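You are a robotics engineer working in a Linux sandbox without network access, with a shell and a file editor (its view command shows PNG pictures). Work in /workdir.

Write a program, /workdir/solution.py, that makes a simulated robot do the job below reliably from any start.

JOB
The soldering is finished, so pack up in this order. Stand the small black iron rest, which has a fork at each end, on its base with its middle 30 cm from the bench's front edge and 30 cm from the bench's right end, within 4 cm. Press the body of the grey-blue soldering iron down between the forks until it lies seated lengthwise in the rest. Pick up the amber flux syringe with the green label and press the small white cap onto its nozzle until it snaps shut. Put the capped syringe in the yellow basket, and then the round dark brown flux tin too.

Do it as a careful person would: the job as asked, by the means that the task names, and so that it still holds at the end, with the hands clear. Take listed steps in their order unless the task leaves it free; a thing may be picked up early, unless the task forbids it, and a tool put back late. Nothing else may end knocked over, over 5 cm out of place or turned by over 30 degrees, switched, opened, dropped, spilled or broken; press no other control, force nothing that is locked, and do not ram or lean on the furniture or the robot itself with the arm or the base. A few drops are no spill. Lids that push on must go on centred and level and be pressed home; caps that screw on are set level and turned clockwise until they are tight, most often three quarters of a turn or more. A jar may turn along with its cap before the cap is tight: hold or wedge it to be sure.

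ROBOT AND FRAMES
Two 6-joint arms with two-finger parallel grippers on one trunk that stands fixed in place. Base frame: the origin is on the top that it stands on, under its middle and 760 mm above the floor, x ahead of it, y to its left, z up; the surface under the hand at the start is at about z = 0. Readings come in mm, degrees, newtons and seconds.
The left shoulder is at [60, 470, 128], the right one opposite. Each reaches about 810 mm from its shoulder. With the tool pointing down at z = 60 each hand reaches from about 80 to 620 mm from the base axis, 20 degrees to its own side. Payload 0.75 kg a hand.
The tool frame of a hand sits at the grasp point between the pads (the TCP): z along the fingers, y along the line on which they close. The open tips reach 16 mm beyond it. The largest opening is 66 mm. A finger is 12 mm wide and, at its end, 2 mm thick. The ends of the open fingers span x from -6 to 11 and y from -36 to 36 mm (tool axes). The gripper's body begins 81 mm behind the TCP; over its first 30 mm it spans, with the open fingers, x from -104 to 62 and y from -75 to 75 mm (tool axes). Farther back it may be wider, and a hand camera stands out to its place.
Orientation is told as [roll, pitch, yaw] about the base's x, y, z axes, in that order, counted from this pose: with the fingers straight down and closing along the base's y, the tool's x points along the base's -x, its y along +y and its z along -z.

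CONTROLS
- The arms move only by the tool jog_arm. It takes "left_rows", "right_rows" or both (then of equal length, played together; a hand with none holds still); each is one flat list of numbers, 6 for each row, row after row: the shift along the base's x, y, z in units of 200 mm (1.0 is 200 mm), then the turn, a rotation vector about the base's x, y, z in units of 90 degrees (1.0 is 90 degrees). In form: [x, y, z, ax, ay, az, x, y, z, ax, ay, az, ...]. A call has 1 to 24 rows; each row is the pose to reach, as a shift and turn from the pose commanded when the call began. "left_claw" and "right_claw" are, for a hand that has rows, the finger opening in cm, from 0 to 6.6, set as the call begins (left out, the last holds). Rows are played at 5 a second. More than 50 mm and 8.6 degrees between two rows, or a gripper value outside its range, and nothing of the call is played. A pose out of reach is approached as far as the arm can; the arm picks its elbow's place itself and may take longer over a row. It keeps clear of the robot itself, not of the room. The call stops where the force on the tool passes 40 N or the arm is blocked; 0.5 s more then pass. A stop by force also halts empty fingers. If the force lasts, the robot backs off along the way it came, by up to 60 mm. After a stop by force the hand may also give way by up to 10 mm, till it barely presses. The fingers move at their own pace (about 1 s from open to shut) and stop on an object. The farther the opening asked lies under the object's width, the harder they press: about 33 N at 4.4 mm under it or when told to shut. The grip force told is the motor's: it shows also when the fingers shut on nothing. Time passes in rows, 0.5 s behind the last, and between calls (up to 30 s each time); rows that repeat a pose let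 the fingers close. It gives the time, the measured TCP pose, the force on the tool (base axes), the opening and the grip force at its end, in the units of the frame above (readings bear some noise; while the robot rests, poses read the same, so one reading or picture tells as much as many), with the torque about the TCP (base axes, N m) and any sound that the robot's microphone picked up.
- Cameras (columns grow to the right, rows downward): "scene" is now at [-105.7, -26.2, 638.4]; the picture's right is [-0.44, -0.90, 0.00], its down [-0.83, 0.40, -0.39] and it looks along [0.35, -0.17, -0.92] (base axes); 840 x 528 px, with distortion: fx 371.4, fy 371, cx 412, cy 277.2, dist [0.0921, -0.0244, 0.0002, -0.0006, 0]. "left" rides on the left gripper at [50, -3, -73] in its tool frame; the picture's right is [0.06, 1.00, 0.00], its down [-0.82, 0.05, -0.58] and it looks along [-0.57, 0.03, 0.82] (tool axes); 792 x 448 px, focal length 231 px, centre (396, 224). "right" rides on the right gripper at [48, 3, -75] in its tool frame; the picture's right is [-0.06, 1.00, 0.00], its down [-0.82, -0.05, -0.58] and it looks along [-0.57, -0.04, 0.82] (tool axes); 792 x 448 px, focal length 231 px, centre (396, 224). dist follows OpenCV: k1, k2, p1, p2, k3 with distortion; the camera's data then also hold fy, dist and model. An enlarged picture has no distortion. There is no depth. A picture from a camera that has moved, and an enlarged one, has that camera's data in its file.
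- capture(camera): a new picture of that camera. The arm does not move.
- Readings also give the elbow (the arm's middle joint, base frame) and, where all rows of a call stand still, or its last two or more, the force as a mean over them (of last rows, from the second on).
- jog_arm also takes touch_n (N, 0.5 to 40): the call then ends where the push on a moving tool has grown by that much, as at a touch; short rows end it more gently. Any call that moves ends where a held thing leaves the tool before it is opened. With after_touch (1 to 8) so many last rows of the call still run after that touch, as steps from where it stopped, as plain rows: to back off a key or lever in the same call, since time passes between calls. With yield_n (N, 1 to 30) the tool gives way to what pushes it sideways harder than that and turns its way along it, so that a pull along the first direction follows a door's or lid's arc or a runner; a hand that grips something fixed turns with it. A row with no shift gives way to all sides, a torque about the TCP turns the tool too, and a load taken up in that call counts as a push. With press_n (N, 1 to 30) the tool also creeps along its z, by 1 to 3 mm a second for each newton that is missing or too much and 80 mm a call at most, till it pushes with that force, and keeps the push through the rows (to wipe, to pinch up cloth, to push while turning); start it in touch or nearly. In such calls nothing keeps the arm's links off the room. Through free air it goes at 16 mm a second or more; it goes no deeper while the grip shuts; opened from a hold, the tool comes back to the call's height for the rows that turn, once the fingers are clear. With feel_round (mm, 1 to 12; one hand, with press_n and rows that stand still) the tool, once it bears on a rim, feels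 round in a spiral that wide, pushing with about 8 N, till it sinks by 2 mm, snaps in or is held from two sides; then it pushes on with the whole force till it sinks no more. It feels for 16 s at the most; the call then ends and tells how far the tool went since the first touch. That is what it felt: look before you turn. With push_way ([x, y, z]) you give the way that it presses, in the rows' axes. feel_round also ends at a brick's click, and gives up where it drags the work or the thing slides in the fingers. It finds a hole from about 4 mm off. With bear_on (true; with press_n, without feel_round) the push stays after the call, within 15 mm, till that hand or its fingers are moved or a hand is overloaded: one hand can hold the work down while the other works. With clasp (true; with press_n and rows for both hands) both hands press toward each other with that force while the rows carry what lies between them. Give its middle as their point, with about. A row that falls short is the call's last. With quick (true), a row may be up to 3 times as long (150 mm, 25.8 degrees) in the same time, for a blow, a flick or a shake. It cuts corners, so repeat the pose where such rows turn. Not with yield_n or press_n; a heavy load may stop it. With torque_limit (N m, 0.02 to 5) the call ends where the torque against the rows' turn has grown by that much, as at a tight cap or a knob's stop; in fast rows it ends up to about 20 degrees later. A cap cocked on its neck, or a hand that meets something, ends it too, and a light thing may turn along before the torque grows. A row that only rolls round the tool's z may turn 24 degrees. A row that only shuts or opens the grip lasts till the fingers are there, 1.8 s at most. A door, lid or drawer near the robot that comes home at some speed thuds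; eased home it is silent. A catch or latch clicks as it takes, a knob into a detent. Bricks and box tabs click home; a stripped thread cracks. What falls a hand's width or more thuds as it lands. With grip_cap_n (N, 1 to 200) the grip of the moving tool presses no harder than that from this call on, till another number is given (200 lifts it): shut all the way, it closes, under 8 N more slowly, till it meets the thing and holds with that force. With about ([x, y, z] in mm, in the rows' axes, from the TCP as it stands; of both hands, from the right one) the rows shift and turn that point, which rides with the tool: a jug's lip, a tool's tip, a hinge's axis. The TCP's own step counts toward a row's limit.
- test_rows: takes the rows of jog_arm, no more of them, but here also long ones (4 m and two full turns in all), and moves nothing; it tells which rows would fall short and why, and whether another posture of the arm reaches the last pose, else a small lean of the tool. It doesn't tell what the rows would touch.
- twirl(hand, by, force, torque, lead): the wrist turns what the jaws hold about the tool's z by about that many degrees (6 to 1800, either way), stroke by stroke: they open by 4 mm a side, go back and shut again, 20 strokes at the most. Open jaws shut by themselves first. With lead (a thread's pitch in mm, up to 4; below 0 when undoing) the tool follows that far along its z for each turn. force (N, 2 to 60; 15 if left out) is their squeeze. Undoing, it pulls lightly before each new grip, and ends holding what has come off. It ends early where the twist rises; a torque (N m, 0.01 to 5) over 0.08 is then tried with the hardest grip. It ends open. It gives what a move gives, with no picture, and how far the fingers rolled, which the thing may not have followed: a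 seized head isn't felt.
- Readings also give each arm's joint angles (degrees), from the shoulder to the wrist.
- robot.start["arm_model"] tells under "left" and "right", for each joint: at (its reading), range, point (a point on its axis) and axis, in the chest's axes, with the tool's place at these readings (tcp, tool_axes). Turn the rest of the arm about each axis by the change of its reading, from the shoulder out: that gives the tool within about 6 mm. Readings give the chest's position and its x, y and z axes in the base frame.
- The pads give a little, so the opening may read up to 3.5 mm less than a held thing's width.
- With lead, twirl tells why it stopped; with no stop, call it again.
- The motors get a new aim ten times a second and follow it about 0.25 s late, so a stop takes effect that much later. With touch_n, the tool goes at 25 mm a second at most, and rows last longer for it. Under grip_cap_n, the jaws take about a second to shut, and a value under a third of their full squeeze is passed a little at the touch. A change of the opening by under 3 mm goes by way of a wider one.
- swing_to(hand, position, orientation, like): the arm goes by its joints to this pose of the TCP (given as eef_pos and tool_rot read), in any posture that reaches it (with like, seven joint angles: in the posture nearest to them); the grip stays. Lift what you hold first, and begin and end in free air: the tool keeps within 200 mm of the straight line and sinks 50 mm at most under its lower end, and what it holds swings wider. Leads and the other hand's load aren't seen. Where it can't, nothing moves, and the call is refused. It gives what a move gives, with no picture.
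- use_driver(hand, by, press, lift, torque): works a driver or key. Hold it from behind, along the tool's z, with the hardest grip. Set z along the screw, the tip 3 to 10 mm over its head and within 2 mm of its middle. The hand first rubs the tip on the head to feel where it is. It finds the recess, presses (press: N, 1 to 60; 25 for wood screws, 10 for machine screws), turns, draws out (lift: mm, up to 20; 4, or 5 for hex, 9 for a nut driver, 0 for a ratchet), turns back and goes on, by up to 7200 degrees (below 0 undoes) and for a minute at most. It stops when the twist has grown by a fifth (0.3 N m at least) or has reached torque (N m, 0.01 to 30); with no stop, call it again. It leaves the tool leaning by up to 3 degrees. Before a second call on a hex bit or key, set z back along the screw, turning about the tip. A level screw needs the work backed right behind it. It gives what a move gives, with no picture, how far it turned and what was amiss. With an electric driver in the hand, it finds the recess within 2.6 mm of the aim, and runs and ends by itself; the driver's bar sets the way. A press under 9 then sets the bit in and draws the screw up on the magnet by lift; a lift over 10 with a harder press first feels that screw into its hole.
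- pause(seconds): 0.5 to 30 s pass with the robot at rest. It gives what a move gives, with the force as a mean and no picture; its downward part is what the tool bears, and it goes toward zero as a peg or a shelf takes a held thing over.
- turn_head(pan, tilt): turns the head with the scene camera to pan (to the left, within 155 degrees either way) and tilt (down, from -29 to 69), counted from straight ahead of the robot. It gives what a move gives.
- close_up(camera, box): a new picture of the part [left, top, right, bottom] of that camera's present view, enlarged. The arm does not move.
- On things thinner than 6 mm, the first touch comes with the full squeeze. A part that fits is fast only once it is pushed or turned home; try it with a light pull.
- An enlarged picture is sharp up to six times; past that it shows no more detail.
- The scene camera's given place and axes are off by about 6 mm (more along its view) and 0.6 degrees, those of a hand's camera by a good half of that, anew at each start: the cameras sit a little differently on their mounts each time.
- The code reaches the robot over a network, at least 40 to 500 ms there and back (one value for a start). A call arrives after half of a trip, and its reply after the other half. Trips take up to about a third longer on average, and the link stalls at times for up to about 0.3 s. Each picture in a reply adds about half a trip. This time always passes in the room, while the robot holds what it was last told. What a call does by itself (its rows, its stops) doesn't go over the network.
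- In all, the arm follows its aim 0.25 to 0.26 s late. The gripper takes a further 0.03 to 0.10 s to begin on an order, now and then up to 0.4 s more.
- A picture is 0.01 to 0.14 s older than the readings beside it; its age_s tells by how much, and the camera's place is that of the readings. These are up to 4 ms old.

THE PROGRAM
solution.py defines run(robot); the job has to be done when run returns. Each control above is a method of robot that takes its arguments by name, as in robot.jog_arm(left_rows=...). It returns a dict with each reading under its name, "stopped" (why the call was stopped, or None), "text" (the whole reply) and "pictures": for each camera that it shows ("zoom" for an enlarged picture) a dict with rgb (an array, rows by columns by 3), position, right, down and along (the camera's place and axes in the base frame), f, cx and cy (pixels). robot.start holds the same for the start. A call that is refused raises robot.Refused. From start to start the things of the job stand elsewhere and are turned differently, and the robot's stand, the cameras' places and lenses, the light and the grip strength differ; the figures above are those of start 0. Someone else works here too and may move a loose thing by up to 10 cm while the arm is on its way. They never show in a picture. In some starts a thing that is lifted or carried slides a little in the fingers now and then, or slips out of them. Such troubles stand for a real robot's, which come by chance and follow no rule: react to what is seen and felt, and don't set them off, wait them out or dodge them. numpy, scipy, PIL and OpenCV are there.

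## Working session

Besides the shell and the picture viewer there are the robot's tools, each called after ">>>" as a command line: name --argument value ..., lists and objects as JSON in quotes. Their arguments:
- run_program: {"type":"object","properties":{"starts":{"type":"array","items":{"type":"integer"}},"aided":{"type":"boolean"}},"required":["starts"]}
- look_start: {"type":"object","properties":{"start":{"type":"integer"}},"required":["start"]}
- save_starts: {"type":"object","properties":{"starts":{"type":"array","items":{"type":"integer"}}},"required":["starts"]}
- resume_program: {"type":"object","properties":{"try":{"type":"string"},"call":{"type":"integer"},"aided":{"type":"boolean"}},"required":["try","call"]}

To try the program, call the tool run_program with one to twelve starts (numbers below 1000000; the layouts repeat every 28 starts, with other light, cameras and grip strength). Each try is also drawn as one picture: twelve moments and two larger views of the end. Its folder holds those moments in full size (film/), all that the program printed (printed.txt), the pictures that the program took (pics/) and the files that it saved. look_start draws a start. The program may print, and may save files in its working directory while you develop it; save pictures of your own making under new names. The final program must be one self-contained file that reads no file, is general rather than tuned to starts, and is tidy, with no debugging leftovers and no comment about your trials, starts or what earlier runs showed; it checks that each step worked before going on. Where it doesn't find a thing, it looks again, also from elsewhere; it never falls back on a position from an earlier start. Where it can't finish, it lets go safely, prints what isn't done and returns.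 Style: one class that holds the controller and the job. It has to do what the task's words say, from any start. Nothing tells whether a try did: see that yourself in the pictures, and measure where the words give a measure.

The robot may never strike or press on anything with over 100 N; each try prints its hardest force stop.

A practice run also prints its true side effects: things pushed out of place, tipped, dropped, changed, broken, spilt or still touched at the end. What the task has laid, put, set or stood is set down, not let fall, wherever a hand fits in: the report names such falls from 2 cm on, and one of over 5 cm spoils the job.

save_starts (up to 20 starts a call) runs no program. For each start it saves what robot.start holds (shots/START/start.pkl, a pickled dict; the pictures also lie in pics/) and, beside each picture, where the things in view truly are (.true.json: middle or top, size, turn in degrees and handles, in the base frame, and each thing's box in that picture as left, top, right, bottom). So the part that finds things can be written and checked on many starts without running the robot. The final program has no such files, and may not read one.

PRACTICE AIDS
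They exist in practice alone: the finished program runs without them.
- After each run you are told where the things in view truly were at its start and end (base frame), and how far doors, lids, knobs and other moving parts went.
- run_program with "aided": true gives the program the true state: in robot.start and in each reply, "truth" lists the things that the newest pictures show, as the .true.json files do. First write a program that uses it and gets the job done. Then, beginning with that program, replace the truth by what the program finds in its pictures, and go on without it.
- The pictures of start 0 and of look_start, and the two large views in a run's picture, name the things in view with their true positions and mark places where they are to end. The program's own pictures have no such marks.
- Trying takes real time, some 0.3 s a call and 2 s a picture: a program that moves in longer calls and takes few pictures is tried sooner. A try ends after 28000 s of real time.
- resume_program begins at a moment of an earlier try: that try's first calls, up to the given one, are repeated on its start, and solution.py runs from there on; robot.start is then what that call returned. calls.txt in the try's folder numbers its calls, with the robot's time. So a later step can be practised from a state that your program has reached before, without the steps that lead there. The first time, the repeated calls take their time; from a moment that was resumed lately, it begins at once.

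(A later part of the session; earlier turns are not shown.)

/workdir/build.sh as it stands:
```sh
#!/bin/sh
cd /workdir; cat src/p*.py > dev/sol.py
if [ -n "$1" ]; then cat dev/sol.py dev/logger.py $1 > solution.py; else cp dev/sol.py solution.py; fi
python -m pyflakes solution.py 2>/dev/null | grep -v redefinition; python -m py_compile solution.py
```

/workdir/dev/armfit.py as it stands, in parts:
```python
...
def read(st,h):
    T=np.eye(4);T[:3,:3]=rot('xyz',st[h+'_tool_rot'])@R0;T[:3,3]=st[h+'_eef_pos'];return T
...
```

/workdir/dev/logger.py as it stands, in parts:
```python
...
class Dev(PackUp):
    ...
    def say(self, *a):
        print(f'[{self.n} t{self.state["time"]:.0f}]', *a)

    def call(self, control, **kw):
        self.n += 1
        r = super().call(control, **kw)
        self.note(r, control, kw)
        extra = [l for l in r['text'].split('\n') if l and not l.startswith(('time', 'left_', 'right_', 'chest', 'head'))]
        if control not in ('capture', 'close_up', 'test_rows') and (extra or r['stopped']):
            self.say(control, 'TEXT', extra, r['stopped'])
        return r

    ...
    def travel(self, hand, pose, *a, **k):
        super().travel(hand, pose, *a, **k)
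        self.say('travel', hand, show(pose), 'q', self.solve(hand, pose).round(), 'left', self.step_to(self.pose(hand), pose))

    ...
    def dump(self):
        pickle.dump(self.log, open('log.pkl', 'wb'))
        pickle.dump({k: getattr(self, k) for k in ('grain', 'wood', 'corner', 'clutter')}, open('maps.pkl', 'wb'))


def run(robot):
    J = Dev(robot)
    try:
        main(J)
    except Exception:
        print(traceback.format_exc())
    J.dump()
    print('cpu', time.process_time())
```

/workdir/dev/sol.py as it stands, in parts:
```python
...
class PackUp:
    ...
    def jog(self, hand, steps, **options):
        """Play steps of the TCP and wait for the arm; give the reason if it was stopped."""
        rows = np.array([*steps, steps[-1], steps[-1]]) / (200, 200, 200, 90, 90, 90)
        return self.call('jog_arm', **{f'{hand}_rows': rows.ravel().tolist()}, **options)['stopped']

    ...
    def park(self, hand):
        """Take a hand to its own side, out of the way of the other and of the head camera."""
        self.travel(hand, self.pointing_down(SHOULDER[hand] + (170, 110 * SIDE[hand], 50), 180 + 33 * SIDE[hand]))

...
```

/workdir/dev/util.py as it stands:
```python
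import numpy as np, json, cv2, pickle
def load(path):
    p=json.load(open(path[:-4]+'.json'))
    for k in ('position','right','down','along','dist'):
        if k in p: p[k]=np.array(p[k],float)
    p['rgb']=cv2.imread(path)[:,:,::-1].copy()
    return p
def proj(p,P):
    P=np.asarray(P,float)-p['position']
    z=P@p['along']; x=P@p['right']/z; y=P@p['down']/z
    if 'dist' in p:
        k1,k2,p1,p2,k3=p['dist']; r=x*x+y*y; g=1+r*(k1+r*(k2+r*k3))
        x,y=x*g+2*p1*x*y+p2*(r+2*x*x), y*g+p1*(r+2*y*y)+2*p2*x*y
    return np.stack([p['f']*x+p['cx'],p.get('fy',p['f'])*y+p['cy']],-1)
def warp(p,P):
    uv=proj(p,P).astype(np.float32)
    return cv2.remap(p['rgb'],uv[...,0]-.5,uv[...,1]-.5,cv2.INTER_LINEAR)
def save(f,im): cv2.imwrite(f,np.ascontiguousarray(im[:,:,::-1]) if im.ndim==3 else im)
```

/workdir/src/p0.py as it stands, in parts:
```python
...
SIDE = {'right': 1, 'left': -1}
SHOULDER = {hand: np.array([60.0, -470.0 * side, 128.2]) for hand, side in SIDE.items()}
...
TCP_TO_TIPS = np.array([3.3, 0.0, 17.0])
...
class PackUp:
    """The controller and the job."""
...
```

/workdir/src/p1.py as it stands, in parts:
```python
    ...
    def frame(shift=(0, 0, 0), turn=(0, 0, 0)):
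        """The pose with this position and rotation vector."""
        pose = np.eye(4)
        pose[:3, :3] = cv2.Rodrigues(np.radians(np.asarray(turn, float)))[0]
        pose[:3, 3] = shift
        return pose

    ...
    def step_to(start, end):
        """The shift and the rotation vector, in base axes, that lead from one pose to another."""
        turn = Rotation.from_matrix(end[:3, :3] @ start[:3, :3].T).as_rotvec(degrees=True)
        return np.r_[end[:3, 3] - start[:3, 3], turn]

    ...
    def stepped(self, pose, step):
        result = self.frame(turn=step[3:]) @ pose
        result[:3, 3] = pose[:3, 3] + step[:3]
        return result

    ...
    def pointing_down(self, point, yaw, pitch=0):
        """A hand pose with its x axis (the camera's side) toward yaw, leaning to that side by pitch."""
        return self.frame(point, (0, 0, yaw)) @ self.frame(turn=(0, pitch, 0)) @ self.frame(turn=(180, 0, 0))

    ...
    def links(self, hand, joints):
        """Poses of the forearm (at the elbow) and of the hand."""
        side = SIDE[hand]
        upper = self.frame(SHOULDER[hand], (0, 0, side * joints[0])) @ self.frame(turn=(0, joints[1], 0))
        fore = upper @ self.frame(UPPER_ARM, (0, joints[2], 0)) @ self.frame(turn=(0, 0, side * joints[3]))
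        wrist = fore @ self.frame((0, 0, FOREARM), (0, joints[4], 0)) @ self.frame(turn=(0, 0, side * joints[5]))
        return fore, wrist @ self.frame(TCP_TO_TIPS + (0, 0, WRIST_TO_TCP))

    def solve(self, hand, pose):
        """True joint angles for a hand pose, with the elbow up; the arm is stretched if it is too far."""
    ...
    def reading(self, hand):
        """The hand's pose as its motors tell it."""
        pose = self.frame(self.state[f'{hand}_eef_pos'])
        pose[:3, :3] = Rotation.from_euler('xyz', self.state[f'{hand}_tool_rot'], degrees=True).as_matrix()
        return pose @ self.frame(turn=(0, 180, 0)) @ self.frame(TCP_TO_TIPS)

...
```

```bash
cd /workdir; sed -i "s/l.startswith(('time', 'left_', 'right_', 'chest', 'head'))/l.startswith(('time', 'left_', 'right_', 'chest', 'head', 'left joints', 'right joints'))/" dev/logger.py
cat > dev/fric.py <<'E'
from off import *
def trace(run,hand='right'):
    log=pickle.load(open(run+'/log.pkl','rb'))
    J=PackUp(types.SimpleNamespace(start=log[0]['state']))
    T=J.frame(-TCP_TO_TIPS); cmd=J.reading(hand)@T; q0=J.solve(hand,J.reading(hand)); out=[]
    for i,l in enumerate(log):
        J.state.update(l['state'])
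        if l['name']=='jog_arm' and hand+'_rows' in l['kw']:
            r=np.array(l['kw'][hand+'_rows']).reshape(-1,6)[-1]*(200,200,200,90,90,90); cmd=J.stepped(cmd,r)
            q=J.solve(hand,J.reading(hand)); qc=J.solve(hand,cmd@inv(T)); out.append((i,q,q-q0,qc-q,np.array(l['state'][hand+'_wrist_force']))); q0=q
    return out
if __name__=='__main__':
    for i,q,dq,e,F in trace(sys.argv[1]): print(i,q.round().astype(int),' '.join(f'{d:6.1f}/{x:5.2f}' for d,x in zip(dq,e)),F)
E
python dev/fric.py runs/008_start0
```

```text
23 [ 80 -21 124   1  78 -10]   53.4/ 0.27   -2.1/-0.64   24.5/ 0.26    0.6/-0.46  -21.8/-0.51  -36.6/ 0.36 [ 0.7 10.   3.1]
25 [ 80 -21 124   1  78 -10]   -0.0/ 0.28   -0.0/-0.59    0.1/ 0.18   -0.0/-0.46   -0.0/-0.48   -0.0/ 0.37 [-0.3  9.7  0.9]
26 [50 27 85 -4 69 63]  -29.6/-0.34   48.6/ 0.58  -38.9/-1.40   -4.8/ 0.47   -9.5/ 0.40   73.2/-0.02 [-10.6 -11.1   0.7]
27 [50 28 84 -3 69 63]   -0.7/-0.38    0.7/ 0.34   -1.3/-1.10    1.3/ 0.72    0.0/ 0.25   -0.2/-0.55 [-11.5 -13.1  -0.2]
29 [49 29 85 -1 66 61]   -1.0/-0.33    0.9/ 0.36    1.6/-0.21    1.5/ 0.61   -3.3/-0.11   -1.9/-0.44 [2.  3.7 5.4]
30 [49 29 86 -1 65 61]   -0.0/-0.28    0.0/ 0.39    0.9/-0.26    0.1/ 0.39   -0.6/ 0.15   -0.0/-0.28 [-0.6 -0.2  4.4]
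32 [49 30 88 -1 62 61]   -0.0/-0.17    1.3/ 0.65    1.6/-0.71   -0.1/ 0.27   -2.8/ 0.49    0.1/-0.22 [2.  1.8 5.9]
33 [49 30 88 -2 62 61]   -0.0/-0.13    0.1/ 0.55   -0.1/-0.59   -0.2/ 0.48    0.2/ 0.34    0.1/-0.28 [-5.1 -6.7  3.6]
34 [49 30 85 -2 69 61]    0.1/-0.20   -0.8/-2.26   -2.6/-1.16    0.0/ 0.46    6.6/ 0.54    0.0/-0.24 [  0.7  -0.8 -10.8]
36 [ 53  10 110   0  66 -79]    4.4/ 0.40  -19.5/-2.00   25.1/ 0.31    1.5/-0.65   -3.0/-0.78 -140.1/ 0.31 [10.1 12.5 -3.4]
37 [  56    3  120   -3   63 -123]    3.1/ 0.43   -7.2/-2.10    9.8/ 0.86   -2.6/-0.71   -2.5/-1.60  -43.7/ 0.31 [ 9.4 11.2 -3.8]
38 [  57    2  128   -3   51 -123]    0.4/ 0.29   -0.9/-1.79    7.9/ 0.86   -0.5/-0.67  -12.8/-1.76    0.1/ 0.47 [ 8.3  9.9 -5.4]
39 [  57    2  128   -3   50 -123]    0.0/ 0.13   -0.0/-1.41    0.1/ 0.62   -0.0/-0.44   -0.4/-1.38   -0.1/ 0.46 [ 7.5  8.1 -3.9]
40 [  57    2  128   -3   50 -123]   -0.1/ 0.02   -0.0/-1.02   -0.0/ 0.40    0.3/-0.48    0.3/-1.28   -0.1/ 0.57 [ 1.   2.6 -3.7]
41 [  56    2  128   -3   51 -123]   -0.1/ 0.03   -0.0/-0.62   -0.0/ 0.19    0.0/-0.52    0.0/-1.22    0.1/ 0.60 [-2.8 -2.7 -4.1]
42 [  56    2  128   -3   51 -123]   -0.1/ 0.10   -0.0/-0.22    0.0/-0.01   -0.0/-0.56   -0.0/-1.15   -0.1/ 0.69 [-2.9 -4.4 -1.3]
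44 [  57    2  128   -4   49 -122]    0.7/ 0.32    0.3/-0.13    0.0/ 1.00   -1.0/-0.66   -1.5/-1.92    1.4/ 0.62 [1.3 0.  4.8]
45 [  57    2  129   -4   48 -121]    0.1/ 0.46    0.2/-0.19    1.0/ 1.00    0.0/-0.72   -0.9/-1.81    0.0/ 0.49 [1.  2.1 4.5]
46 [  57    3  130   -4   46 -122]    0.3/ 0.31    1.1/ 0.21    1.1/ 0.69    0.1/-0.97   -2.3/-1.71   -0.4/ 0.84 [-0.1  1.4  4.4]
47 [  57    4  130   -4   46 -122]    0.0/ 0.14    0.3/ 0.23    0.0/ 0.39   -0.6/-0.65   -0.1/-1.48    0.2/ 0.92 [-1.3 -0.6  3.5]
48 [  57    4  130   -4   46 -122]   -0.1/ 0.09    0.1/ 0.14   -0.0/ 0.13    0.2/-0.54    0.0/-1.29    0.1/ 0.89 [-5.3 -8.   1.7]
49 [  57    4  130   -4   46 -121]   -0.0/ 0.06    0.0/ 0.02   -0.2/ 0.07    0.1/-0.49    0.3/-1.41    0.1/ 0.71 [-6.7 -9.8 -0.8]
50 [  57    4  130   -4   46 -122]   -0.1/ 0.07   -0.0/-0.09   -0.1/ 0.10    0.1/-0.52    0.0/-1.56   -0.2/ 0.74 [-3.2 -3.1  0.1]
51 [  57    4  130   -4   46 -122]   -0.0/ 0.08    0.1/ 0.15   -0.0/ 0.25   -0.0/-0.52   -0.4/-1.58    0.0/ 0.74 [-3.2 -2.9  2.3]
52 [  57    4  130   -4   45 -122]   -0.1/ 0.13    0.2/ 0.27   -0.0/ 0.40    0.1/-0.59   -0.2/-1.77   -0.1/ 0.85 [-2.1 -2.9  7.4]
53 [  57    4  130   -4   45 -122]    0.0/ 0.12   -0.0/ 0.60    0.0/ 0.50    0.0/-0.63   -0.2/-1.98    0.1/ 0.77 [-1.5 -2.8 11.5]
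54 [  57    4  130   -4   45 -122]   -0.1/ 0.17    0.1/ 0.83    0.1/ 0.56    0.0/-0.67   -0.4/-2.03   -0.2/ 0.95 [-2.6 -3.8 16.6]
55 [  57    4  130   -4   44 -122]    0.0/ 0.13    0.1/ 1.06   -0.0/ 0.71   -0.0/-0.66   -0.4/-2.06    0.1/ 0.91 [-3.5 -4.2 20.8]
56 [  57    4  130   -4   44 -122]    0.0/ 0.12    0.1/ 1.31    0.0/ 0.79   -0.1/-0.62   -0.2/-2.26    0.1/ 0.78 [-3.2 -4.4 21.5]
57 [  57    4  130   -4   44 -121]    0.0/ 0.12   -0.0/ 1.63    0.0/ 0.85   -0.1/-0.58   -0.2/-2.51    0.1/ 0.64 [-2.2 -2.4 32.2]
58 [  57    4  130   -4   44 -121]   -0.0/ 0.12    0.0/ 0.54   -0.0/ 0.48    0.0/-0.53    0.0/-1.05   -0.0/ 0.59 [-1.1 -2.2  6.6]
59 [  57    4  130   -4   44 -121]    0.1/ 0.05    0.0/ 0.51   -0.1/ 0.60   -0.2/-0.34    0.1/-1.17    0.1/ 0.48 [ 0.5 -0.2 -1.1]
60 [  57   -1  126   -4   56 -122]   -0.2/ 0.24   -5.3/-1.41   -3.4/-0.25    0.8/-0.83   11.4/-1.10   -0.9/ 0.95 [-0.7  1.7 -9. ]
62 [  57   -1  126   -4   56 -121]    0.0/ 0.19   -0.1/-1.33   -0.2/-0.04   -0.5/-0.31    0.3/-1.37    0.7/ 0.21 [ 0.6 -0.4 -8.4]
63 [ 99 -13 137  -5  59   3]   41.5/ 0.01  -12.0/-0.43   10.7/ 0.02   -0.9/-0.41    2.7/ 0.04  124.2/ 0.30 [-3.5 11.7 -3.2]
64 [ 98 -15 139  -3  56   2]   -0.5/-0.30   -1.9/-0.24    2.7/ 0.07    1.7/-0.04   -2.6/-0.63   -1.2/-0.22 [-2.9 12.2 -1. ]
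66 [ 97 -11 142  -2  49   0]   -1.4/-0.14    3.7/ 1.28    2.4/-0.14    0.8/-0.16   -6.9/-0.56   -1.7/-0.16 [-1.6  0.5  6.9]
67 [ 97 -10 142  -3  49   0]    0.1/-0.02    1.6/ 1.25    0.1/-0.46   -0.1/-0.23   -0.2/-0.23   -0.3/ 0.20 [-0.5 -4.6  2.3]
69 [ 97  -7 143  -3  45   0]   -0.0/ 0.21    3.1/ 1.24    0.8/-0.14   -0.0/-0.39   -3.9/-0.43    0.2/ 0.63 [1.5 1.8 7. ]
70 [ 97  -7 143  -3  44   0]    0.2/ 0.22    0.0/ 1.18    0.4/-0.16   -0.0/-0.52   -0.4/-0.25    0.3/ 0.79 [1.9 2.2 6.8]
71 [ 97  -7 143  -3  44   0]    0.0/ 0.21    0.1/ 1.07   -0.0/-0.14   -0.0/-0.52    0.0/-0.25    0.0/ 0.78 [-0.3 -0.3  9.7]
72 [ 97 -12 140  -3  56   0]    0.0/ 0.17   -5.8/-0.39   -3.4/-0.78    0.1/-0.55   11.1/-0.16   -0.0/ 0.70 [ -0.6   2.3 -11.7]
74 [ 58  -1 123  -5  59  59]  -38.6/-0.65   11.6/ 0.79  -16.6/-0.96   -2.1/ 0.68    3.2/ 0.14   59.1/-0.61 [-6.4 -9.8 -1.5]
75 [ 56   1 124  -2  56  57]   -2.1/-0.68    2.0/ 0.93    0.7/-0.14    2.2/ 0.79   -2.9/-0.40   -2.7/-1.08 [-0.6  1.   6.9]
76 [ 56   2 125  -2  55  56]   -0.3/-0.45    0.3/ 0.79    0.8/-0.12    0.4/ 0.49   -0.8/-0.25   -1.0/-0.57 [-0.2  2.   5.7]
79 [ 56   2 125  -2  55  56]    0.2/-0.09    0.1/ 0.25    0.4/ 0.08   -0.1/ 0.22   -0.4/-0.68    0.9/-0.41 [2.3 1.9 3.1]
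80 [ 57   2 125  -3  54  57]    0.5/-0.23    0.0/-0.30    0.4/-0.14   -0.6/ 0.56   -0.8/-0.33    0.4/-0.63 [ 6.4  8.3 -0.1]
81 [ 57   2 125  -3  54  57]    0.0/-0.41   -0.0/-0.81    0.0/-0.40    0.0/ 0.90   -0.0/ 0.03    0.0/-0.90 [ 7.   8.5 -6.4]
82 [ 57   1 125  -2  54  57]    0.0/-0.63   -0.5/-0.86    0.0/-0.70    0.4/ 0.82    0.3/ 0.09   -0.1/-1.04 [ 1.4  4.4 -7.1]
83 [ 57   1 125  -2  55  56]   -0.3/-0.58   -0.1/-0.83   -0.1/-0.88    0.1/ 0.64    0.2/-0.09   -0.4/-0.74 [-1.1 -0.3 -9.8]
84 [ 56   1 126  -2  52  56]   -0.1/-0.46   -0.0/ 0.53    0.3/-0.37   -0.0/ 0.48   -2.4/-0.13    0.1/-0.54 [3.9 4.2 2.8]
85 [ 57   2 126  -2  52  56]    0.0/-0.37    0.5/ 1.43    0.1/ 0.01   -0.1/ 0.34    0.0/-0.17    0.1/-0.37 [ 0.1  1.2 13.9]
86 [ 57   2 126  -2  52  56]    0.0/-0.27    0.0/ 2.35    0.0/ 0.37   -0.0/ 0.21   -0.0/-0.20    0.0/-0.20 [-0.4 -1.2 22.4]
87 [ 56   2 126  -2  52  57]   -0.0/-0.15    0.0/ 3.28    0.2/ 0.53   -0.1/ 0.19   -0.2/ 0.01    0.0/-0.07 [-0.6 -3.7 31.6]
88 [ 57   2 126  -2  52  57]    0.1/-0.15    0.4/ 3.87    0.0/ 0.68   -0.1/ 0.30   -0.1/ 0.27    0.3/-0.27 [-5.2 -8.9 32.7]
89 [ 57   3 126  -3  52  57]    0.1/-0.23    0.9/ 3.27   -0.1/ 0.86   -0.1/ 0.43   -0.2/ 0.02    0.2/-0.45 [ 0.8 -0.9 28.7]
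90 [ 57   5 126  -3  52  57]   -0.0/-0.21    2.1/ 1.42    0.5/ 0.45    0.1/ 0.38   -0.1/-0.31   -0.0/-0.43 [ 2.9  2.3 12.9]
91 [ 57   5 126  -3  52  57]    0.0/-0.22    0.0/ 1.70    0.0/ 0.53   -0.0/ 0.38   -0.0/-0.67    0.0/-0.44 [ 5.4  3.1 22.1]
92 [ 57   5 126  -3  51  57]    0.0/-0.23   -0.0/ 2.03    0.1/ 0.57   -0.0/ 0.42   -0.2/-0.90    0.0/-0.48 [ 1.5  1.9 26.8]
93 [ 57   5 127  -3  51  57]    0.0/-0.25    0.0/ 2.30    0.1/ 0.54   -0.0/ 0.46   -0.3/-1.00    0.1/-0.54 [-0.7 -1.2 29.1]
94 [ 57   5 127  -3  51  57]   -0.0/-0.24    0.1/ 2.51    0.0/ 0.63   -0.0/ 0.50   -0.2/-1.17    0.0/-0.57 [ 0.2 -1.8 32.7]
95 [ 57   5 127  -3  51  57]   -0.0/-0.24    0.0/ 2.77    0.1/ 0.64   -0.0/ 0.54   -0.3/-1.30    0.0/-0.61 [-0.4 -0.4 37.4]
96 [ 57   5 127  -3  51  57]    0.0/-0.25   -0.0/ 1.78    0.0/ 0.24    0.0/ 0.54    0.0/ 0.10    0.0/-0.62 [ 1.  -0.7 13.7]
97 [ 57   5 127  -3  51  57]   -0.2/-0.07    0.2/ 1.59    0.2/ 0.01   -0.0/ 0.55    0.3/-0.20   -0.1/-0.53 [ 3.5  1.6 18.6]
98 [ 57   1 123  -3  62  57]    0.2/-0.27   -4.4/-0.94   -3.4/-0.84    0.1/ 0.41   10.9/ 0.03   -0.0/-0.48 [  0.1   0.  -10.2]
100 [ 33 -27 122  -1  86   0]  -23.8/ 0.06  -28.4/-0.48   -1.4/-0.49    2.0/-0.14   24.4/-0.10  -57.1/-0.19 [ 1.2  3.6 -8.9]
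```

```bash
cd /workdir
cat > dev/e2.py <<'E'


def main(J):
    T = J.frame(-TCP_TO_TIPS); data = []
    for hand in SIDE:
        for r, z, pitch in ((170, 120, 0), (300, 120, 0), (430, 150, 0), (560, 170, 0), (660, 170, 30)):
            if hand == 'left' and r in (170, 430): continue
            J.travel(hand, J.pointing_down(SHOULDER[hand] * (1, 1, 0) + (r * .25, r * .97 * SIDE[hand], z), -90 * SIDE[hand] - 14 * SIDE[hand], pitch))
            sg = np.array([1, 1, -1, 1, 1, 1.])
            for d, n in ((-5, 4), (6, 4), (.15, 1), (.15, 1), (.3, 1), (.6, 1), (-6, 4), (-.15, 1), (-.15, 1), (-.3, 1), (-.6, 1), (5, 1), (-5, 10)):
                q = J.solve(hand, J.reading(hand))
                J.jog(hand, [J.step_to(J.reading(hand) @ T, J.links(hand, q + sg * d * (k + 1) / n)[1] @ T) for k in range(n)])
                dq = J.solve(hand, J.reading(hand)) - q
                data.append((hand, r, d, n, q, dq * sg, J.state[hand + '_wrist_force'], J.state[hand + '_torque']))
        J.park(hand)
    pickle.dump(data, open('fric.pkl', 'wb'))
E
./build.sh dev/e2.py
```

```text
(no output)
```

>>> run_program --starts '[0,5,8]' --aided true

```text
start 0: the program ran to its end; ended at 68 s after 41 calls; force stops 0; side effects: none; picture: runs/009_start0/film.png
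truly, at the start (base frame, mm): soldering iron rest middle [365.0, -118.0, 14.0], turned 167.0 degrees; cordless soldering iron middle [32.0, -224.0, 9.0], turned 97.0 degrees; iron rest top [359.0, -117.0, 18.0], turned 167.0 degrees; flux syringe middle [121.0, -166.0, 9.0], turned -81.0 degrees; yellow basket middle [275.0, 120.0, 47.0], turned -90.0 degrees; burnt flux tin middle [115.0, 11.0, 5.0], turned -12.0 degrees; yellow tester screwdriver middle [408.0, 471.0, 9.0], turned 40.0 degrees; green precision screwdriver middle [475.0, 421.0, 10.0], turned -6.0 degrees; power bank button middle [364.0, -395.0, 19.0], slid to -0.0 (shut 0.0, open 2.0); charging board middle [280.0, -370.0, 3.0], turned -90.0 degrees; yellow precision screwdriver middle [471.0, 465.0, 10.0], turned -156.0 degrees; black SIM tray middle [461.0, 480.0, 3.0], turned 118.0 degrees; thin grey flex strip middle [470.0, 400.0, 3.0], turned -16.0 degrees; blue rear housing middle [426.0, 590.0, 10.0], turned 48.0 degrees; silver SIM tray middle [512.0, 437.0, 3.0], turned -134.0 degrees; volume key middle [517.0, 508.0, 3.0], turned 86.0 degrees
truly, at the end (base frame, mm): soldering iron rest middle [365.0, -118.0, 14.0], turned 167.0 degrees; cordless soldering iron middle [32.0, -224.0, 9.0], turned 97.0 degrees; iron rest top [359.0, -117.0, 18.0], turned 167.0 degrees; flux syringe middle [121.0, -166.0, 9.0], turned -81.0 degrees; yellow basket middle [275.0, 120.0, 47.0], turned -90.0 degrees; burnt flux tin middle [115.0, 11.0, 5.0], turned -12.0 degrees; black wallet middle [246.0, 67.0, 104.0], turned -84.0 degrees; syringe cap middle [220.0, -100.0, 6.0], turned -90.0 degrees; glue carton middle [280.0, 68.0, 49.0], turned -86.0 degrees; amber tape roll middle [253.0,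 68.0, 30.0], turned -88.0 degrees; dark rubber block middle [276.0, 116.0, 101.0], turned -87.0 degrees; swab carton middle [282.0, 110.0, 49.0], turned -93.0 degrees; hot plate dial middle [435.0, -78.0, 28.0], turned to -50.0 degrees (shut -50.0, open 50.0); yellow tester screwdriver middle [408.0, 471.0, 9.0], turned 40.0 degrees; green precision screwdriver middle [475.0, 421.0, 10.0], turned -6.0 degrees; long tweezers middle [294.0, 196.0, 98.0], turned -92.0 degrees
truly, parts that move: power bank button slides from 0 (shut) to 2 (open) mm: -0 at the start, -0 to -0 on the way, -0 at the end; soldering iron power button slides from 0 (shut) to 2 (open) mm: -0 at the start, -0 to -0 on the way, -0 at the end; charger power button slides from 0 (shut) to 2 (open) mm: -0 at the start, -0 to -0 on the way, -0 at the end; hot plate dial turns from -50 (shut) to 50 (open) degrees: -50 at the start, -50 to -50 on the way, -50 at the end
[1 t3] travel right [ 102.5 -305.1  120. ] rpy[-180.    0. -104.] q [ 76. -34. 138.   0.  76.  -0.] left [ 0.2  1.2 -0.9  0.5 -0.5  0.6]
[15 t27] travel right [ 135. -179.  120.] rpy[-180.    0. -104.] q [ 76.  -8. 116.   0.  71.  -0.] left [-1.3  4.7  0.7 -0.2  0.6  0. ]
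[29 t51] travel right [167.5 -52.9 150. ] rpy[-180.    0. -104.] q [76. 15. 82.  0. 83. -0.] left [-2.2  2.9 -3.6 -0.9  0.6 -0.2]
Traceback (most recent call last):
  File "solution.py", line 841, in run
    main(J)
    ~~~~^^^
  File "solution.py", line 857, in main
    J.jog(hand, [J.step_to(J.reading(hand) @ T, J.links(hand, q + sg * d * (k + 1) / n)[1] @ T) for k in range(n)])
    ~~~~~^^^^^^^^^^^^^^^^^^^^^^^^^^^^^^^^^^^^^^^^^^^^^^^^^^^^^^^^^^^^^^^^^^^^^^^^^^^^^^^^^^^^^^^^^^^^^^^^^^^^^^^^^^
  File "solution.py", line 661, in jog
    return self.call('jog_arm', **{f'{hand}_rows': rows.ravel().tolist()}, **options)['stopped']
           ~~~~~~~~~^^^^^^^^^^^^^^^^^^^^^^^^^^^^^^^^^^^^^^^^^^^^^^^^^^^^^^^^^^^^^^^^^
  File "solution.py", line 796, in call
    r = super().call(control, **kw)
  File "solution.py", line 253, in call
    reply = getattr(self.robot, control)(**arguments)
Refused: row 1 steps farther than a row can; nothing moved

cpu 0.586656575

start 5: the program ran to its end; ended at 64 s after 41 calls; force stops 0; side effects: none; picture: runs/009_start5/film.png
truly, at the start (base frame, mm): soldering iron rest middle [230.0, -236.0, 14.0], turned 88.0 degrees; repair bench top [194.0, 17.0, 0.0], turned -90.0 degrees; cordless soldering iron middle [-85.0, -354.0, 9.0], turned 14.0 degrees; iron rest top [230.0, -230.0, 18.0], turned 88.0 degrees; flux syringe middle [21.0, -266.0, 9.0], turned -81.0 degrees; yellow basket middle [175.0, 20.0, 47.0], turned -90.0 degrees; burnt flux tin middle [-93.0, -105.0, 5.0], turned 144.0 degrees; battery charger plug middle [540.0, -430.0, 110.0], turned -90.0 degrees; charger power button middle [327.0, -382.0, 25.0], slid to -0.0 (shut 0.0, open 2.0); charger lid middle [386.0, -349.0, 33.0], turned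 to -0.0 degrees (shut 0.0, open 105.0); wireless power bank middle [345.0, -470.0, 9.0], turned -90.0 degrees; power bank button middle [264.0, -495.0, 19.0], slid to -0.0 (shut 0.0, open 2.0); battery charger middle [375.0, -350.0, 14.0], turned -90.0 degrees; blue rear housing middle [326.0, 490.0, 10.0], turned 48.0 degrees; battery charger cord middle [502.0, -414.0, 23.0]; screen hot plate plug middle [540.0, -260.0, 110.0], turned -90.0 degrees
truly, at the end (base frame, mm): soldering iron rest middle [230.0, -236.0, 14.0], turned 88.0 degrees; repair bench top [194.0, 17.0, 0.0], turned -90.0 degrees; cordless soldering iron middle [-85.0, -354.0, 9.0], turned 14.0 degrees; iron rest top [230.0, -230.0, 18.0], turned 88.0 degrees; flux syringe middle [21.0, -266.0, 9.0], turned -81.0 degrees; yellow basket middle [175.0, 20.0, 47.0], turned -90.0 degrees; burnt flux tin middle [-93.0, -105.0, 5.0], turned 144.0 degrees; black wallet middle [146.0, -33.0, 104.0], turned -84.0 degrees; dark rubber block middle [176.0, 16.0, 101.0], turned -87.0 degrees; glue carton middle [180.0, -32.0, 49.0], turned -86.0 degrees; swab carton middle [182.0, 10.0, 49.0], turned -93.0 degrees; amber tape roll middle [153.0, -32.0, 30.0], turned -88.0 degrees; long tweezers middle [194.0, 96.0, 98.0], turned -92.0 degrees; hot plate power button middle [343.0, -52.0, 31.0], slid to -0.0 (shut 0.0, open 2.0); hot plate dial middle [335.0, -178.0, 28.0], turned to -50.0 degrees (shut -50.0, open 50.0); blue pry tool middle [155.0, 44.0, 9.0], turned -90.0 degrees
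truly, parts that move: charger power button slides from 0 (shut) to 2 (open) mm: -0 at the start, -0 to -0 on the way, -0 at the end; charger lid turns from 0 (shut) to 105 (open) degrees: -0 at the start, -0 to -0 on the way, -0 at the end; power bank button slides from 0 (shut) to 2 (open) mm: -0 at the start, -0 to -0 on the way, -0 at the end; soldering iron power button slides from 0 (shut) to 2 (open) mm: -0 at the start, -0 to -0 on the way, -0 at the end; hot plate dial turns from -50 (shut) to 50 (open) degrees: -50 at the start, -50 to -50 on the way, -50 at the end; hot plate power button slides from 0 (shut) to 2 (open) mm: -0 at the start, -0 to -0 on the way, -0 at the end
[1 t4] travel right [ 102.5 -305.1  120. ] rpy[-180.    0. -104.] q [ 76. -34. 138.   0.  76.  -0.] left [ 0.7  0.6 -1.3  0.3 -0.1  0.3]
[15 t26] travel right [ 135. -179.  120.] rpy[-180.    0. -104.] q [ 76.  -8. 116.   0.  71.  -0.] left [-2.9  4.3  1.7 -0.1  0.1  0.2]
[29 t48] travel right [167.5 -52.9 150. ] rpy[-180.    0. -104.] q [76. 15. 82.  0. 83. -0.] left [-2.   1.4 -2.6 -0.7  0.4  0.2]
Traceback (most recent call last):
  File "solution.py", line 841, in run
    main(J)
    ~~~~^^^
  File "solution.py", line 857, in main
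    J.jog(hand, [J.step_to(J.reading(hand) @ T, J.links(hand, q + sg * d * (k + 1) / n)[1] @ T) for k in range(n)])
    ~~~~~^^^^^^^^^^^^^^^^^^^^^^^^^^^^^^^^^^^^^^^^^^^^^^^^^^^^^^^^^^^^^^^^^^^^^^^^^^^^^^^^^^^^^^^^^^^^^^^^^^^^^^^^^^
  File "solution.py", line 661, in jog
    return self.call('jog_arm', **{f'{hand}_rows': rows.ravel().tolist()}, **options)['stopped']
           ~~~~~~~~~^^^^^^^^^^^^^^^^^^^^^^^^^^^^^^^^^^^^^^^^^^^^^^^^^^^^^^^^^^^^^^^^^
  File "solution.py", line 796, in call
    r = super().call(control, **kw)
  File "solution.py", line 253, in call
    reply = getattr(self.robot, control)(**arguments)
Refused: row 1 steps farther than a row can; nothing moved

cpu 0.587380397

start 8: the program ran to its end; ended at 62 s after 41 calls; force stops 0; side effects: none; picture: runs/009_start8/film.png
truly, at the start (base frame, mm): soldering iron rest middle [296.0, -154.0, 14.0], turned 5.0 degrees; repair bench top [294.0, 67.0, 0.0], turned -90.0 degrees; cordless soldering iron middle [81.0, -313.0, 9.0], turned -18.0 degrees; iron rest top [302.0, -153.0, 18.0], turned 5.0 degrees; flux syringe middle [121.0, -216.0, 9.0], turned -81.0 degrees; yellow basket middle [275.0, 70.0, 47.0], turned -90.0 degrees; burnt flux tin middle [130.0, -64.0, 5.0], turned 16.0 degrees; yellow tester screwdriver middle [408.0, 421.0, 9.0], turned 40.0 degrees; power bank button middle [364.0, -445.0, 19.0], slid to -0.0 (shut 0.0, open 2.0); blue rear housing middle [426.0, 540.0, 10.0], turned 48.0 degrees; charging board middle [280.0, -420.0, 3.0], turned -90.0 degrees; wireless power bank middle [445.0, -420.0, 9.0], turned -90.0 degrees; black SIM tray middle [461.0, 430.0, 3.0], turned 118.0 degrees; green precision screwdriver middle [475.0, 371.0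, 10.0], turned -6.0 degrees; charger power button middle [427.0, -332.0, 25.0], slid to -0.0 (shut 0.0, open 2.0); yellow precision screwdriver middle [471.0, 415.0, 10.0], turned -156.0 degrees
truly, at the end (base frame, mm): soldering iron rest middle [296.0, -154.0, 14.0], turned 5.0 degrees; repair bench top [294.0, 67.0, 0.0], turned -90.0 degrees; cordless soldering iron middle [81.0, -313.0, 9.0], turned -18.0 degrees; iron rest top [302.0, -153.0, 18.0], turned 5.0 degrees; flux syringe middle [121.0, -216.0, 9.0], turned -81.0 degrees; yellow basket middle [275.0, 70.0, 47.0], turned -90.0 degrees; burnt flux tin middle [130.0, -64.0, 5.0], turned 16.0 degrees; black wallet middle [246.0, 17.0, 104.0], turned -84.0 degrees; glue carton middle [280.0, 18.0, 49.0], turned -86.0 degrees; dark rubber block middle [276.0, 66.0, 101.0], turned -87.0 degrees; amber tape roll middle [253.0, 18.0, 30.0], turned -88.0 degrees; syringe cap middle [220.0, -150.0, 6.0], turned -90.0 degrees; swab carton middle [282.0, 60.0, 49.0], turned -93.0 degrees; long tweezers middle [294.0, 146.0, 98.0], turned -92.0 degrees; blue pry tool middle [255.0, 94.0, 9.0], turned -90.0 degrees; hot plate dial middle [435.0, -128.0, 28.0], turned to -50.0 degrees (shut -50.0, open 50.0)
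truly, parts that move: power bank button slides from 0 (shut) to 2 (open) mm: -0 at the start, -0 to -0 on the way, -0 at the end; charger power button slides from 0 (shut) to 2 (open) mm: -0 at the start, -0 to -0 on the way, -0 at the end; soldering iron power button slides from 0 (shut) to 2 (open) mm: -0 at the start, -0 to -0 on the way, -0 at the end; hot plate dial turns from -50 (shut) to 50 (open) degrees: -50 at the start, -50 to -50 on the way, -50 at the end
[1 t4] travel right [ 102.5 -305.1  120. ] rpy[-180.    0. -104.] q [ 76. -34. 138.   0.  76.  -0.] left [ 2.  -0.3 -0.   0.4 -0.2  0.1]
[15 t26] travel right [ 135. -179.  120.] rpy[-180.    0. -104.] q [ 76.  -8. 116.   0.  71.  -0.] left [-0.1  2.7  0.2 -0.2  0.5 -0.4]
[29 t47] travel right [167.5 -52.9 150. ] rpy[-180.    0. -104.] q [76. 15. 82.  0. 83. -0.] left [-1.8  2.1 -2.9 -0.7  0.8 -0.1]
Traceback (most recent call last):
  File "solution.py", line 841, in run
    main(J)
    ~~~~^^^
  File "solution.py", line 857, in main
    J.jog(hand, [J.step_to(J.reading(hand) @ T, J.links(hand, q + sg * d * (k + 1) / n)[1] @ T) for k in range(n)])
    ~~~~~^^^^^^^^^^^^^^^^^^^^^^^^^^^^^^^^^^^^^^^^^^^^^^^^^^^^^^^^^^^^^^^^^^^^^^^^^^^^^^^^^^^^^^^^^^^^^^^^^^^^^^^^^^
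  File "solution.py", line 661, in jog
    return self.call('jog_arm', **{f'{hand}_rows': rows.ravel().tolist()}, **options)['stopped']
           ~~~~~~~~~^^^^^^^^^^^^^^^^^^^^^^^^^^^^^^^^^^^^^^^^^^^^^^^^^^^^^^^^^^^^^^^^^
  File "solution.py", line 796, in call
    r = super().call(control, **kw)
  File "solution.py", line 253, in call
    reply = getattr(self.robot, control)(**arguments)
Refused: row 1 steps farther than a row can; nothing moved

cpu 0.625311394
```

```bash
cd /workdir; python - <<'E'
p=open('dev/logger.py').read()
p=p.replace("""        print(f'[{self.n} t{self.state["time"]:.0f}]', *a)""","""        print(f'[{self.n} t{self.state["time"]:.0f}]', *a, file=open('dev.txt', 'a'))""")
p=p.replace("""        print(traceback.format_exc())""","""        J.say(traceback.format_exc()); print(traceback.format_exc().split('\\n')[-2])""")
p=p.replace("    print('cpu', time.process_time())","    J.say('cpu', time.process_time())")
open('dev/logger.py','w').write(p)
E
sed -i 's/(5, 1), (-5, 10)/(5, 3), (-5, 10)/' dev/e2.py; ./build.sh dev/e2.py
```

```text
(no output)
```

>>> run_program --starts '[0,5,8]' --aided true

```text
start 0: the program ran to its end; ended at 208 s after 114 calls; force stops 0; side effects: none; picture: runs/010_start0/film.png
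truly, at the start (base frame, mm): soldering iron rest middle [365.0, -118.0, 14.0], turned 167.0 degrees; cordless soldering iron middle [32.0, -224.0, 9.0], turned 97.0 degrees; iron rest top [359.0, -117.0, 18.0], turned 167.0 degrees; flux syringe middle [121.0, -166.0, 9.0], turned -81.0 degrees; yellow basket middle [275.0, 120.0, 47.0], turned -90.0 degrees; burnt flux tin middle [115.0, 11.0, 5.0], turned -12.0 degrees; yellow tester screwdriver middle [408.0, 471.0, 9.0], turned 40.0 degrees; green precision screwdriver middle [475.0, 421.0, 10.0], turned -6.0 degrees; power bank button middle [364.0, -395.0, 19.0], slid to -0.0 (shut 0.0, open 2.0); charging board middle [280.0, -370.0, 3.0], turned -90.0 degrees; yellow precision screwdriver middle [471.0, 465.0, 10.0], turned -156.0 degrees; black SIM tray middle [461.0, 480.0, 3.0], turned 118.0 degrees; thin grey flex strip middle [470.0, 400.0, 3.0], turned -16.0 degrees; blue rear housing middle [426.0, 590.0, 10.0], turned 48.0 degrees; silver SIM tray middle [512.0, 437.0, 3.0], turned -134.0 degrees; volume key middle [517.0, 508.0, 3.0], turned 86.0 degrees
truly, at the end (base frame, mm): soldering iron rest middle [365.0, -118.0, 14.0], turned 167.0 degrees; cordless soldering iron middle [32.0, -224.0, 9.0], turned 97.0 degrees; iron rest top [359.0, -117.0, 18.0], turned 167.0 degrees; flux syringe middle [121.0, -166.0, 9.0], turned -81.0 degrees; yellow basket middle [275.0, 120.0, 47.0], turned -90.0 degrees; burnt flux tin middle [115.0, 11.0, 5.0], turned -12.0 degrees; long tweezers middle [294.0, 196.0, 98.0], turned -92.0 degrees; red opened phone middle [260.0, 300.0, 4.0], turned 0.0 degrees; charging board middle [280.0, -370.0, 3.0], turned -90.0 degrees; power bank button middle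 [364.0, -395.0, 19.0], slid to -0.0 (shut 0.0, open 2.0); yellow tester screwdriver middle [408.0, 471.0, 9.0], turned 40.0 degrees; dark rubber block middle [276.0, 116.0, 101.0], turned -87.0 degrees; soldering iron power button middle [41.0, -291.0, 18.0], slid to -0.0 (shut 0.0, open 2.0); charger power button middle [427.0, -282.0, 25.0], slid to -0.0 (shut 0.0, open 2.0); wireless power bank middle [445.0, -370.0, 9.0], turned -90.0 degrees; swab carton middle [282.0, 110.0, 49.0], turned -93.0 degrees
truly, parts that move: power bank button slides from 0 (shut) to 2 (open) mm: -0 at the start, -0 to -0 on the way, -0 at the end; soldering iron power button slides from 0 (shut) to 2 (open) mm: -0 at the start, -0 to -0 on the way, -0 at the end; charger power button slides from 0 (shut) to 2 (open) mm: -0 at the start, -0 to -0 on the way, -0 at the end; hot plate dial turns from -50 (shut) to 50 (open) degrees: -50 at the start, -50 to -50 on the way, -50 at the end; hot plate power button slides from 0 (shut) to 2 (open) mm: -0 at the start, -0 to -0 on the way, -0 at the end; charger lid turns from 0 (shut) to 105 (open) degrees: -0 at the start, -0 to -0 on the way, -0 at the end

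start 5: the program ran to its end; ended at 196 s after 114 calls; force stops 0; side effects: none; picture: runs/010_start5/film.png
truly, at the start (base frame, mm): soldering iron rest middle [230.0, -236.0, 14.0], turned 88.0 degrees; repair bench top [194.0, 17.0, 0.0], turned -90.0 degrees; cordless soldering iron middle [-85.0, -354.0, 9.0], turned 14.0 degrees; iron rest top [230.0, -230.0, 18.0], turned 88.0 degrees; flux syringe middle [21.0, -266.0, 9.0], turned -81.0 degrees; yellow basket middle [175.0, 20.0, 47.0], turned -90.0 degrees; burnt flux tin middle [-93.0, -105.0, 5.0], turned 144.0 degrees; battery charger plug middle [540.0, -430.0, 110.0], turned -90.0 degrees; charger power button middle [327.0, -382.0, 25.0], slid to -0.0 (shut 0.0, open 2.0); charger lid middle [386.0, -349.0, 33.0], turned to -0.0 degrees (shut 0.0, open 105.0); wireless power bank middle [345.0, -470.0, 9.0], turned -90.0 degrees; power bank button middle [264.0, -495.0, 19.0], slid to -0.0 (shut 0.0, open 2.0); battery charger middle [375.0, -350.0, 14.0], turned -90.0 degrees; blue rear housing middle [326.0, 490.0, 10.0], turned 48.0 degrees; battery charger cord middle [502.0, -414.0, 23.0]; screen hot plate plug middle [540.0, -260.0, 110.0], turned -90.0 degrees
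truly, at the end (base frame, mm): soldering iron rest middle [230.0, -236.0, 14.0], turned 88.0 degrees; repair bench top [194.0, 17.0, 0.0], turned -90.0 degrees; cordless soldering iron middle [-85.0, -354.0, 9.0], turned 14.0 degrees; iron rest top [230.0, -230.0, 18.0], turned 88.0 degrees; flux syringe middle [21.0, -266.0, 9.0], turned -81.0 degrees; yellow basket middle [175.0, 20.0, 47.0], turned -90.0 degrees; burnt flux tin middle [-93.0, -105.0, 5.0], turned 144.0 degrees; charger power button middle [327.0, -382.0, 25.0], slid to -0.0 (shut 0.0, open 2.0); yellow tester screwdriver middle [308.0, 371.0, 9.0], turned 40.0 degrees; charger lid middle [386.0, -349.0, 33.0], turned to -0.0 degrees (shut 0.0, open 105.0); power bank button middle [264.0, -495.0, 19.0], slid to -0.0 (shut 0.0, open 2.0); green precision screwdriver middle [375.0, 321.0, 10.0], turned -6.0 degrees; charging board middle [180.0, -470.0, 3.0], turned -90.0 degrees; battery charger middle [375.0, -350.0, 14.0], turned -90.0 degrees; black SIM tray middle [361.0, 380.0, 3.0], turned 118.0 degrees; wireless power bank middle [345.0, -470.0, 9.0], turned -90.0 degrees
truly, parts that move: charger power button slides from 0 (shut) to 2 (open) mm: -0 at the start, -0 to -0 on the way, -0 at the end; charger lid turns from 0 (shut) to 105 (open) degrees: -0 at the start, -0 to -0 on the way, -0 at the end; power bank button slides from 0 (shut) to 2 (open) mm: -0 at the start, -0 to -0 on the way, -0 at the end; soldering iron power button slides from 0 (shut) to 2 (open) mm: -0 at the start, -0 to -0 on the way, -0 at the end; hot plate dial turns from -50 (shut) to 50 (open) degrees: -50 at the start, -50 to -50 on the way, -50 at the end; hot plate power button slides from 0 (shut) to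 2 (open) mm: -0 at the start, -0 to -0 on the way, -0 at the end; alcohol spray bottle trigger turns from 0 (shut) to 20 (open) degrees: -0 at the start, -0 to -0 on the way, -0 at the end

start 8: the program ran to its end; ended at 193 s after 114 calls; force stops 0; side effects: none; picture: runs/010_start8/film.png
truly, at the start (base frame, mm): soldering iron rest middle [296.0, -154.0, 14.0], turned 5.0 degrees; repair bench top [294.0, 67.0, 0.0], turned -90.0 degrees; cordless soldering iron middle [81.0, -313.0, 9.0], turned -18.0 degrees; iron rest top [302.0, -153.0, 18.0], turned 5.0 degrees; flux syringe middle [121.0, -216.0, 9.0], turned -81.0 degrees; yellow basket middle [275.0, 70.0, 47.0], turned -90.0 degrees; burnt flux tin middle [130.0, -64.0, 5.0], turned 16.0 degrees; yellow tester screwdriver middle [408.0, 421.0, 9.0], turned 40.0 degrees; power bank button middle [364.0, -445.0, 19.0], slid to -0.0 (shut 0.0, open 2.0); blue rear housing middle [426.0, 540.0, 10.0], turned 48.0 degrees; charging board middle [280.0, -420.0, 3.0], turned -90.0 degrees; wireless power bank middle [445.0, -420.0, 9.0], turned -90.0 degrees; black SIM tray middle [461.0, 430.0, 3.0], turned 118.0 degrees; green precision screwdriver middle [475.0, 371.0, 10.0], turned -6.0 degrees; charger power button middle [427.0, -332.0, 25.0], slid to -0.0 (shut 0.0, open 2.0); yellow precision screwdriver middle [471.0, 415.0, 10.0], turned -156.0 degrees
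truly, at the end (base frame, mm): soldering iron rest middle [296.0, -154.0, 14.0], turned 5.0 degrees; repair bench top [294.0, 67.0, 0.0], turned -90.0 degrees; cordless soldering iron middle [81.0, -313.0, 9.0], turned -18.0 degrees; iron rest top [302.0, -153.0, 18.0], turned 5.0 degrees; flux syringe middle [121.0, -216.0, 9.0], turned -81.0 degrees; yellow basket middle [275.0, 70.0, 47.0], turned -90.0 degrees; burnt flux tin middle [130.0, -64.0, 5.0], turned 16.0 degrees; charging board middle [280.0, -420.0, 3.0], turned -90.0 degrees; red opened phone middle [260.0, 250.0, 4.0], turned 0.0 degrees; power bank button middle [364.0, -445.0, 19.0], slid to -0.0 (shut 0.0, open 2.0); yellow tester screwdriver middle [408.0, 421.0, 9.0], turned 40.0 degrees; long tweezers middle [294.0, 146.0, 98.0], turned -92.0 degrees; charger power button middle [427.0, -332.0, 25.0], slid to -0.0 (shut 0.0, open 2.0); green precision screwdriver middle [475.0, 371.0, 10.0], turned -6.0 degrees; syringe cap middle [220.0, -150.0, 6.0], turned -90.0 degrees; soldering iron power button middle [17.0, -292.0, 18.0], slid to -0.0 (shut 0.0, open 2.0)
truly, parts that move: power bank button slides from 0 (shut) to 2 (open) mm: -0 at the start, -0 to -0 on the way, -0 at the end; charger power button slides from 0 (shut) to 2 (open) mm: -0 at the start, -0 to -0 on the way, -0 at the end; soldering iron power button slides from 0 (shut) to 2 (open) mm: -0 at the start, -0 to -0 on the way, -0 at the end; hot plate dial turns from -50 (shut) to 50 (open) degrees: -50 at the start, -50 to -50 on the way, -50 at the end; hot plate power button slides from 0 (shut) to 2 (open) mm: -0 at the start, -0 to -0 on the way, -0 at the end; charger lid turns from 0 (shut) to 105 (open) degrees: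 -0 at the start, -0 to -0 on the way, -0 at the end
```

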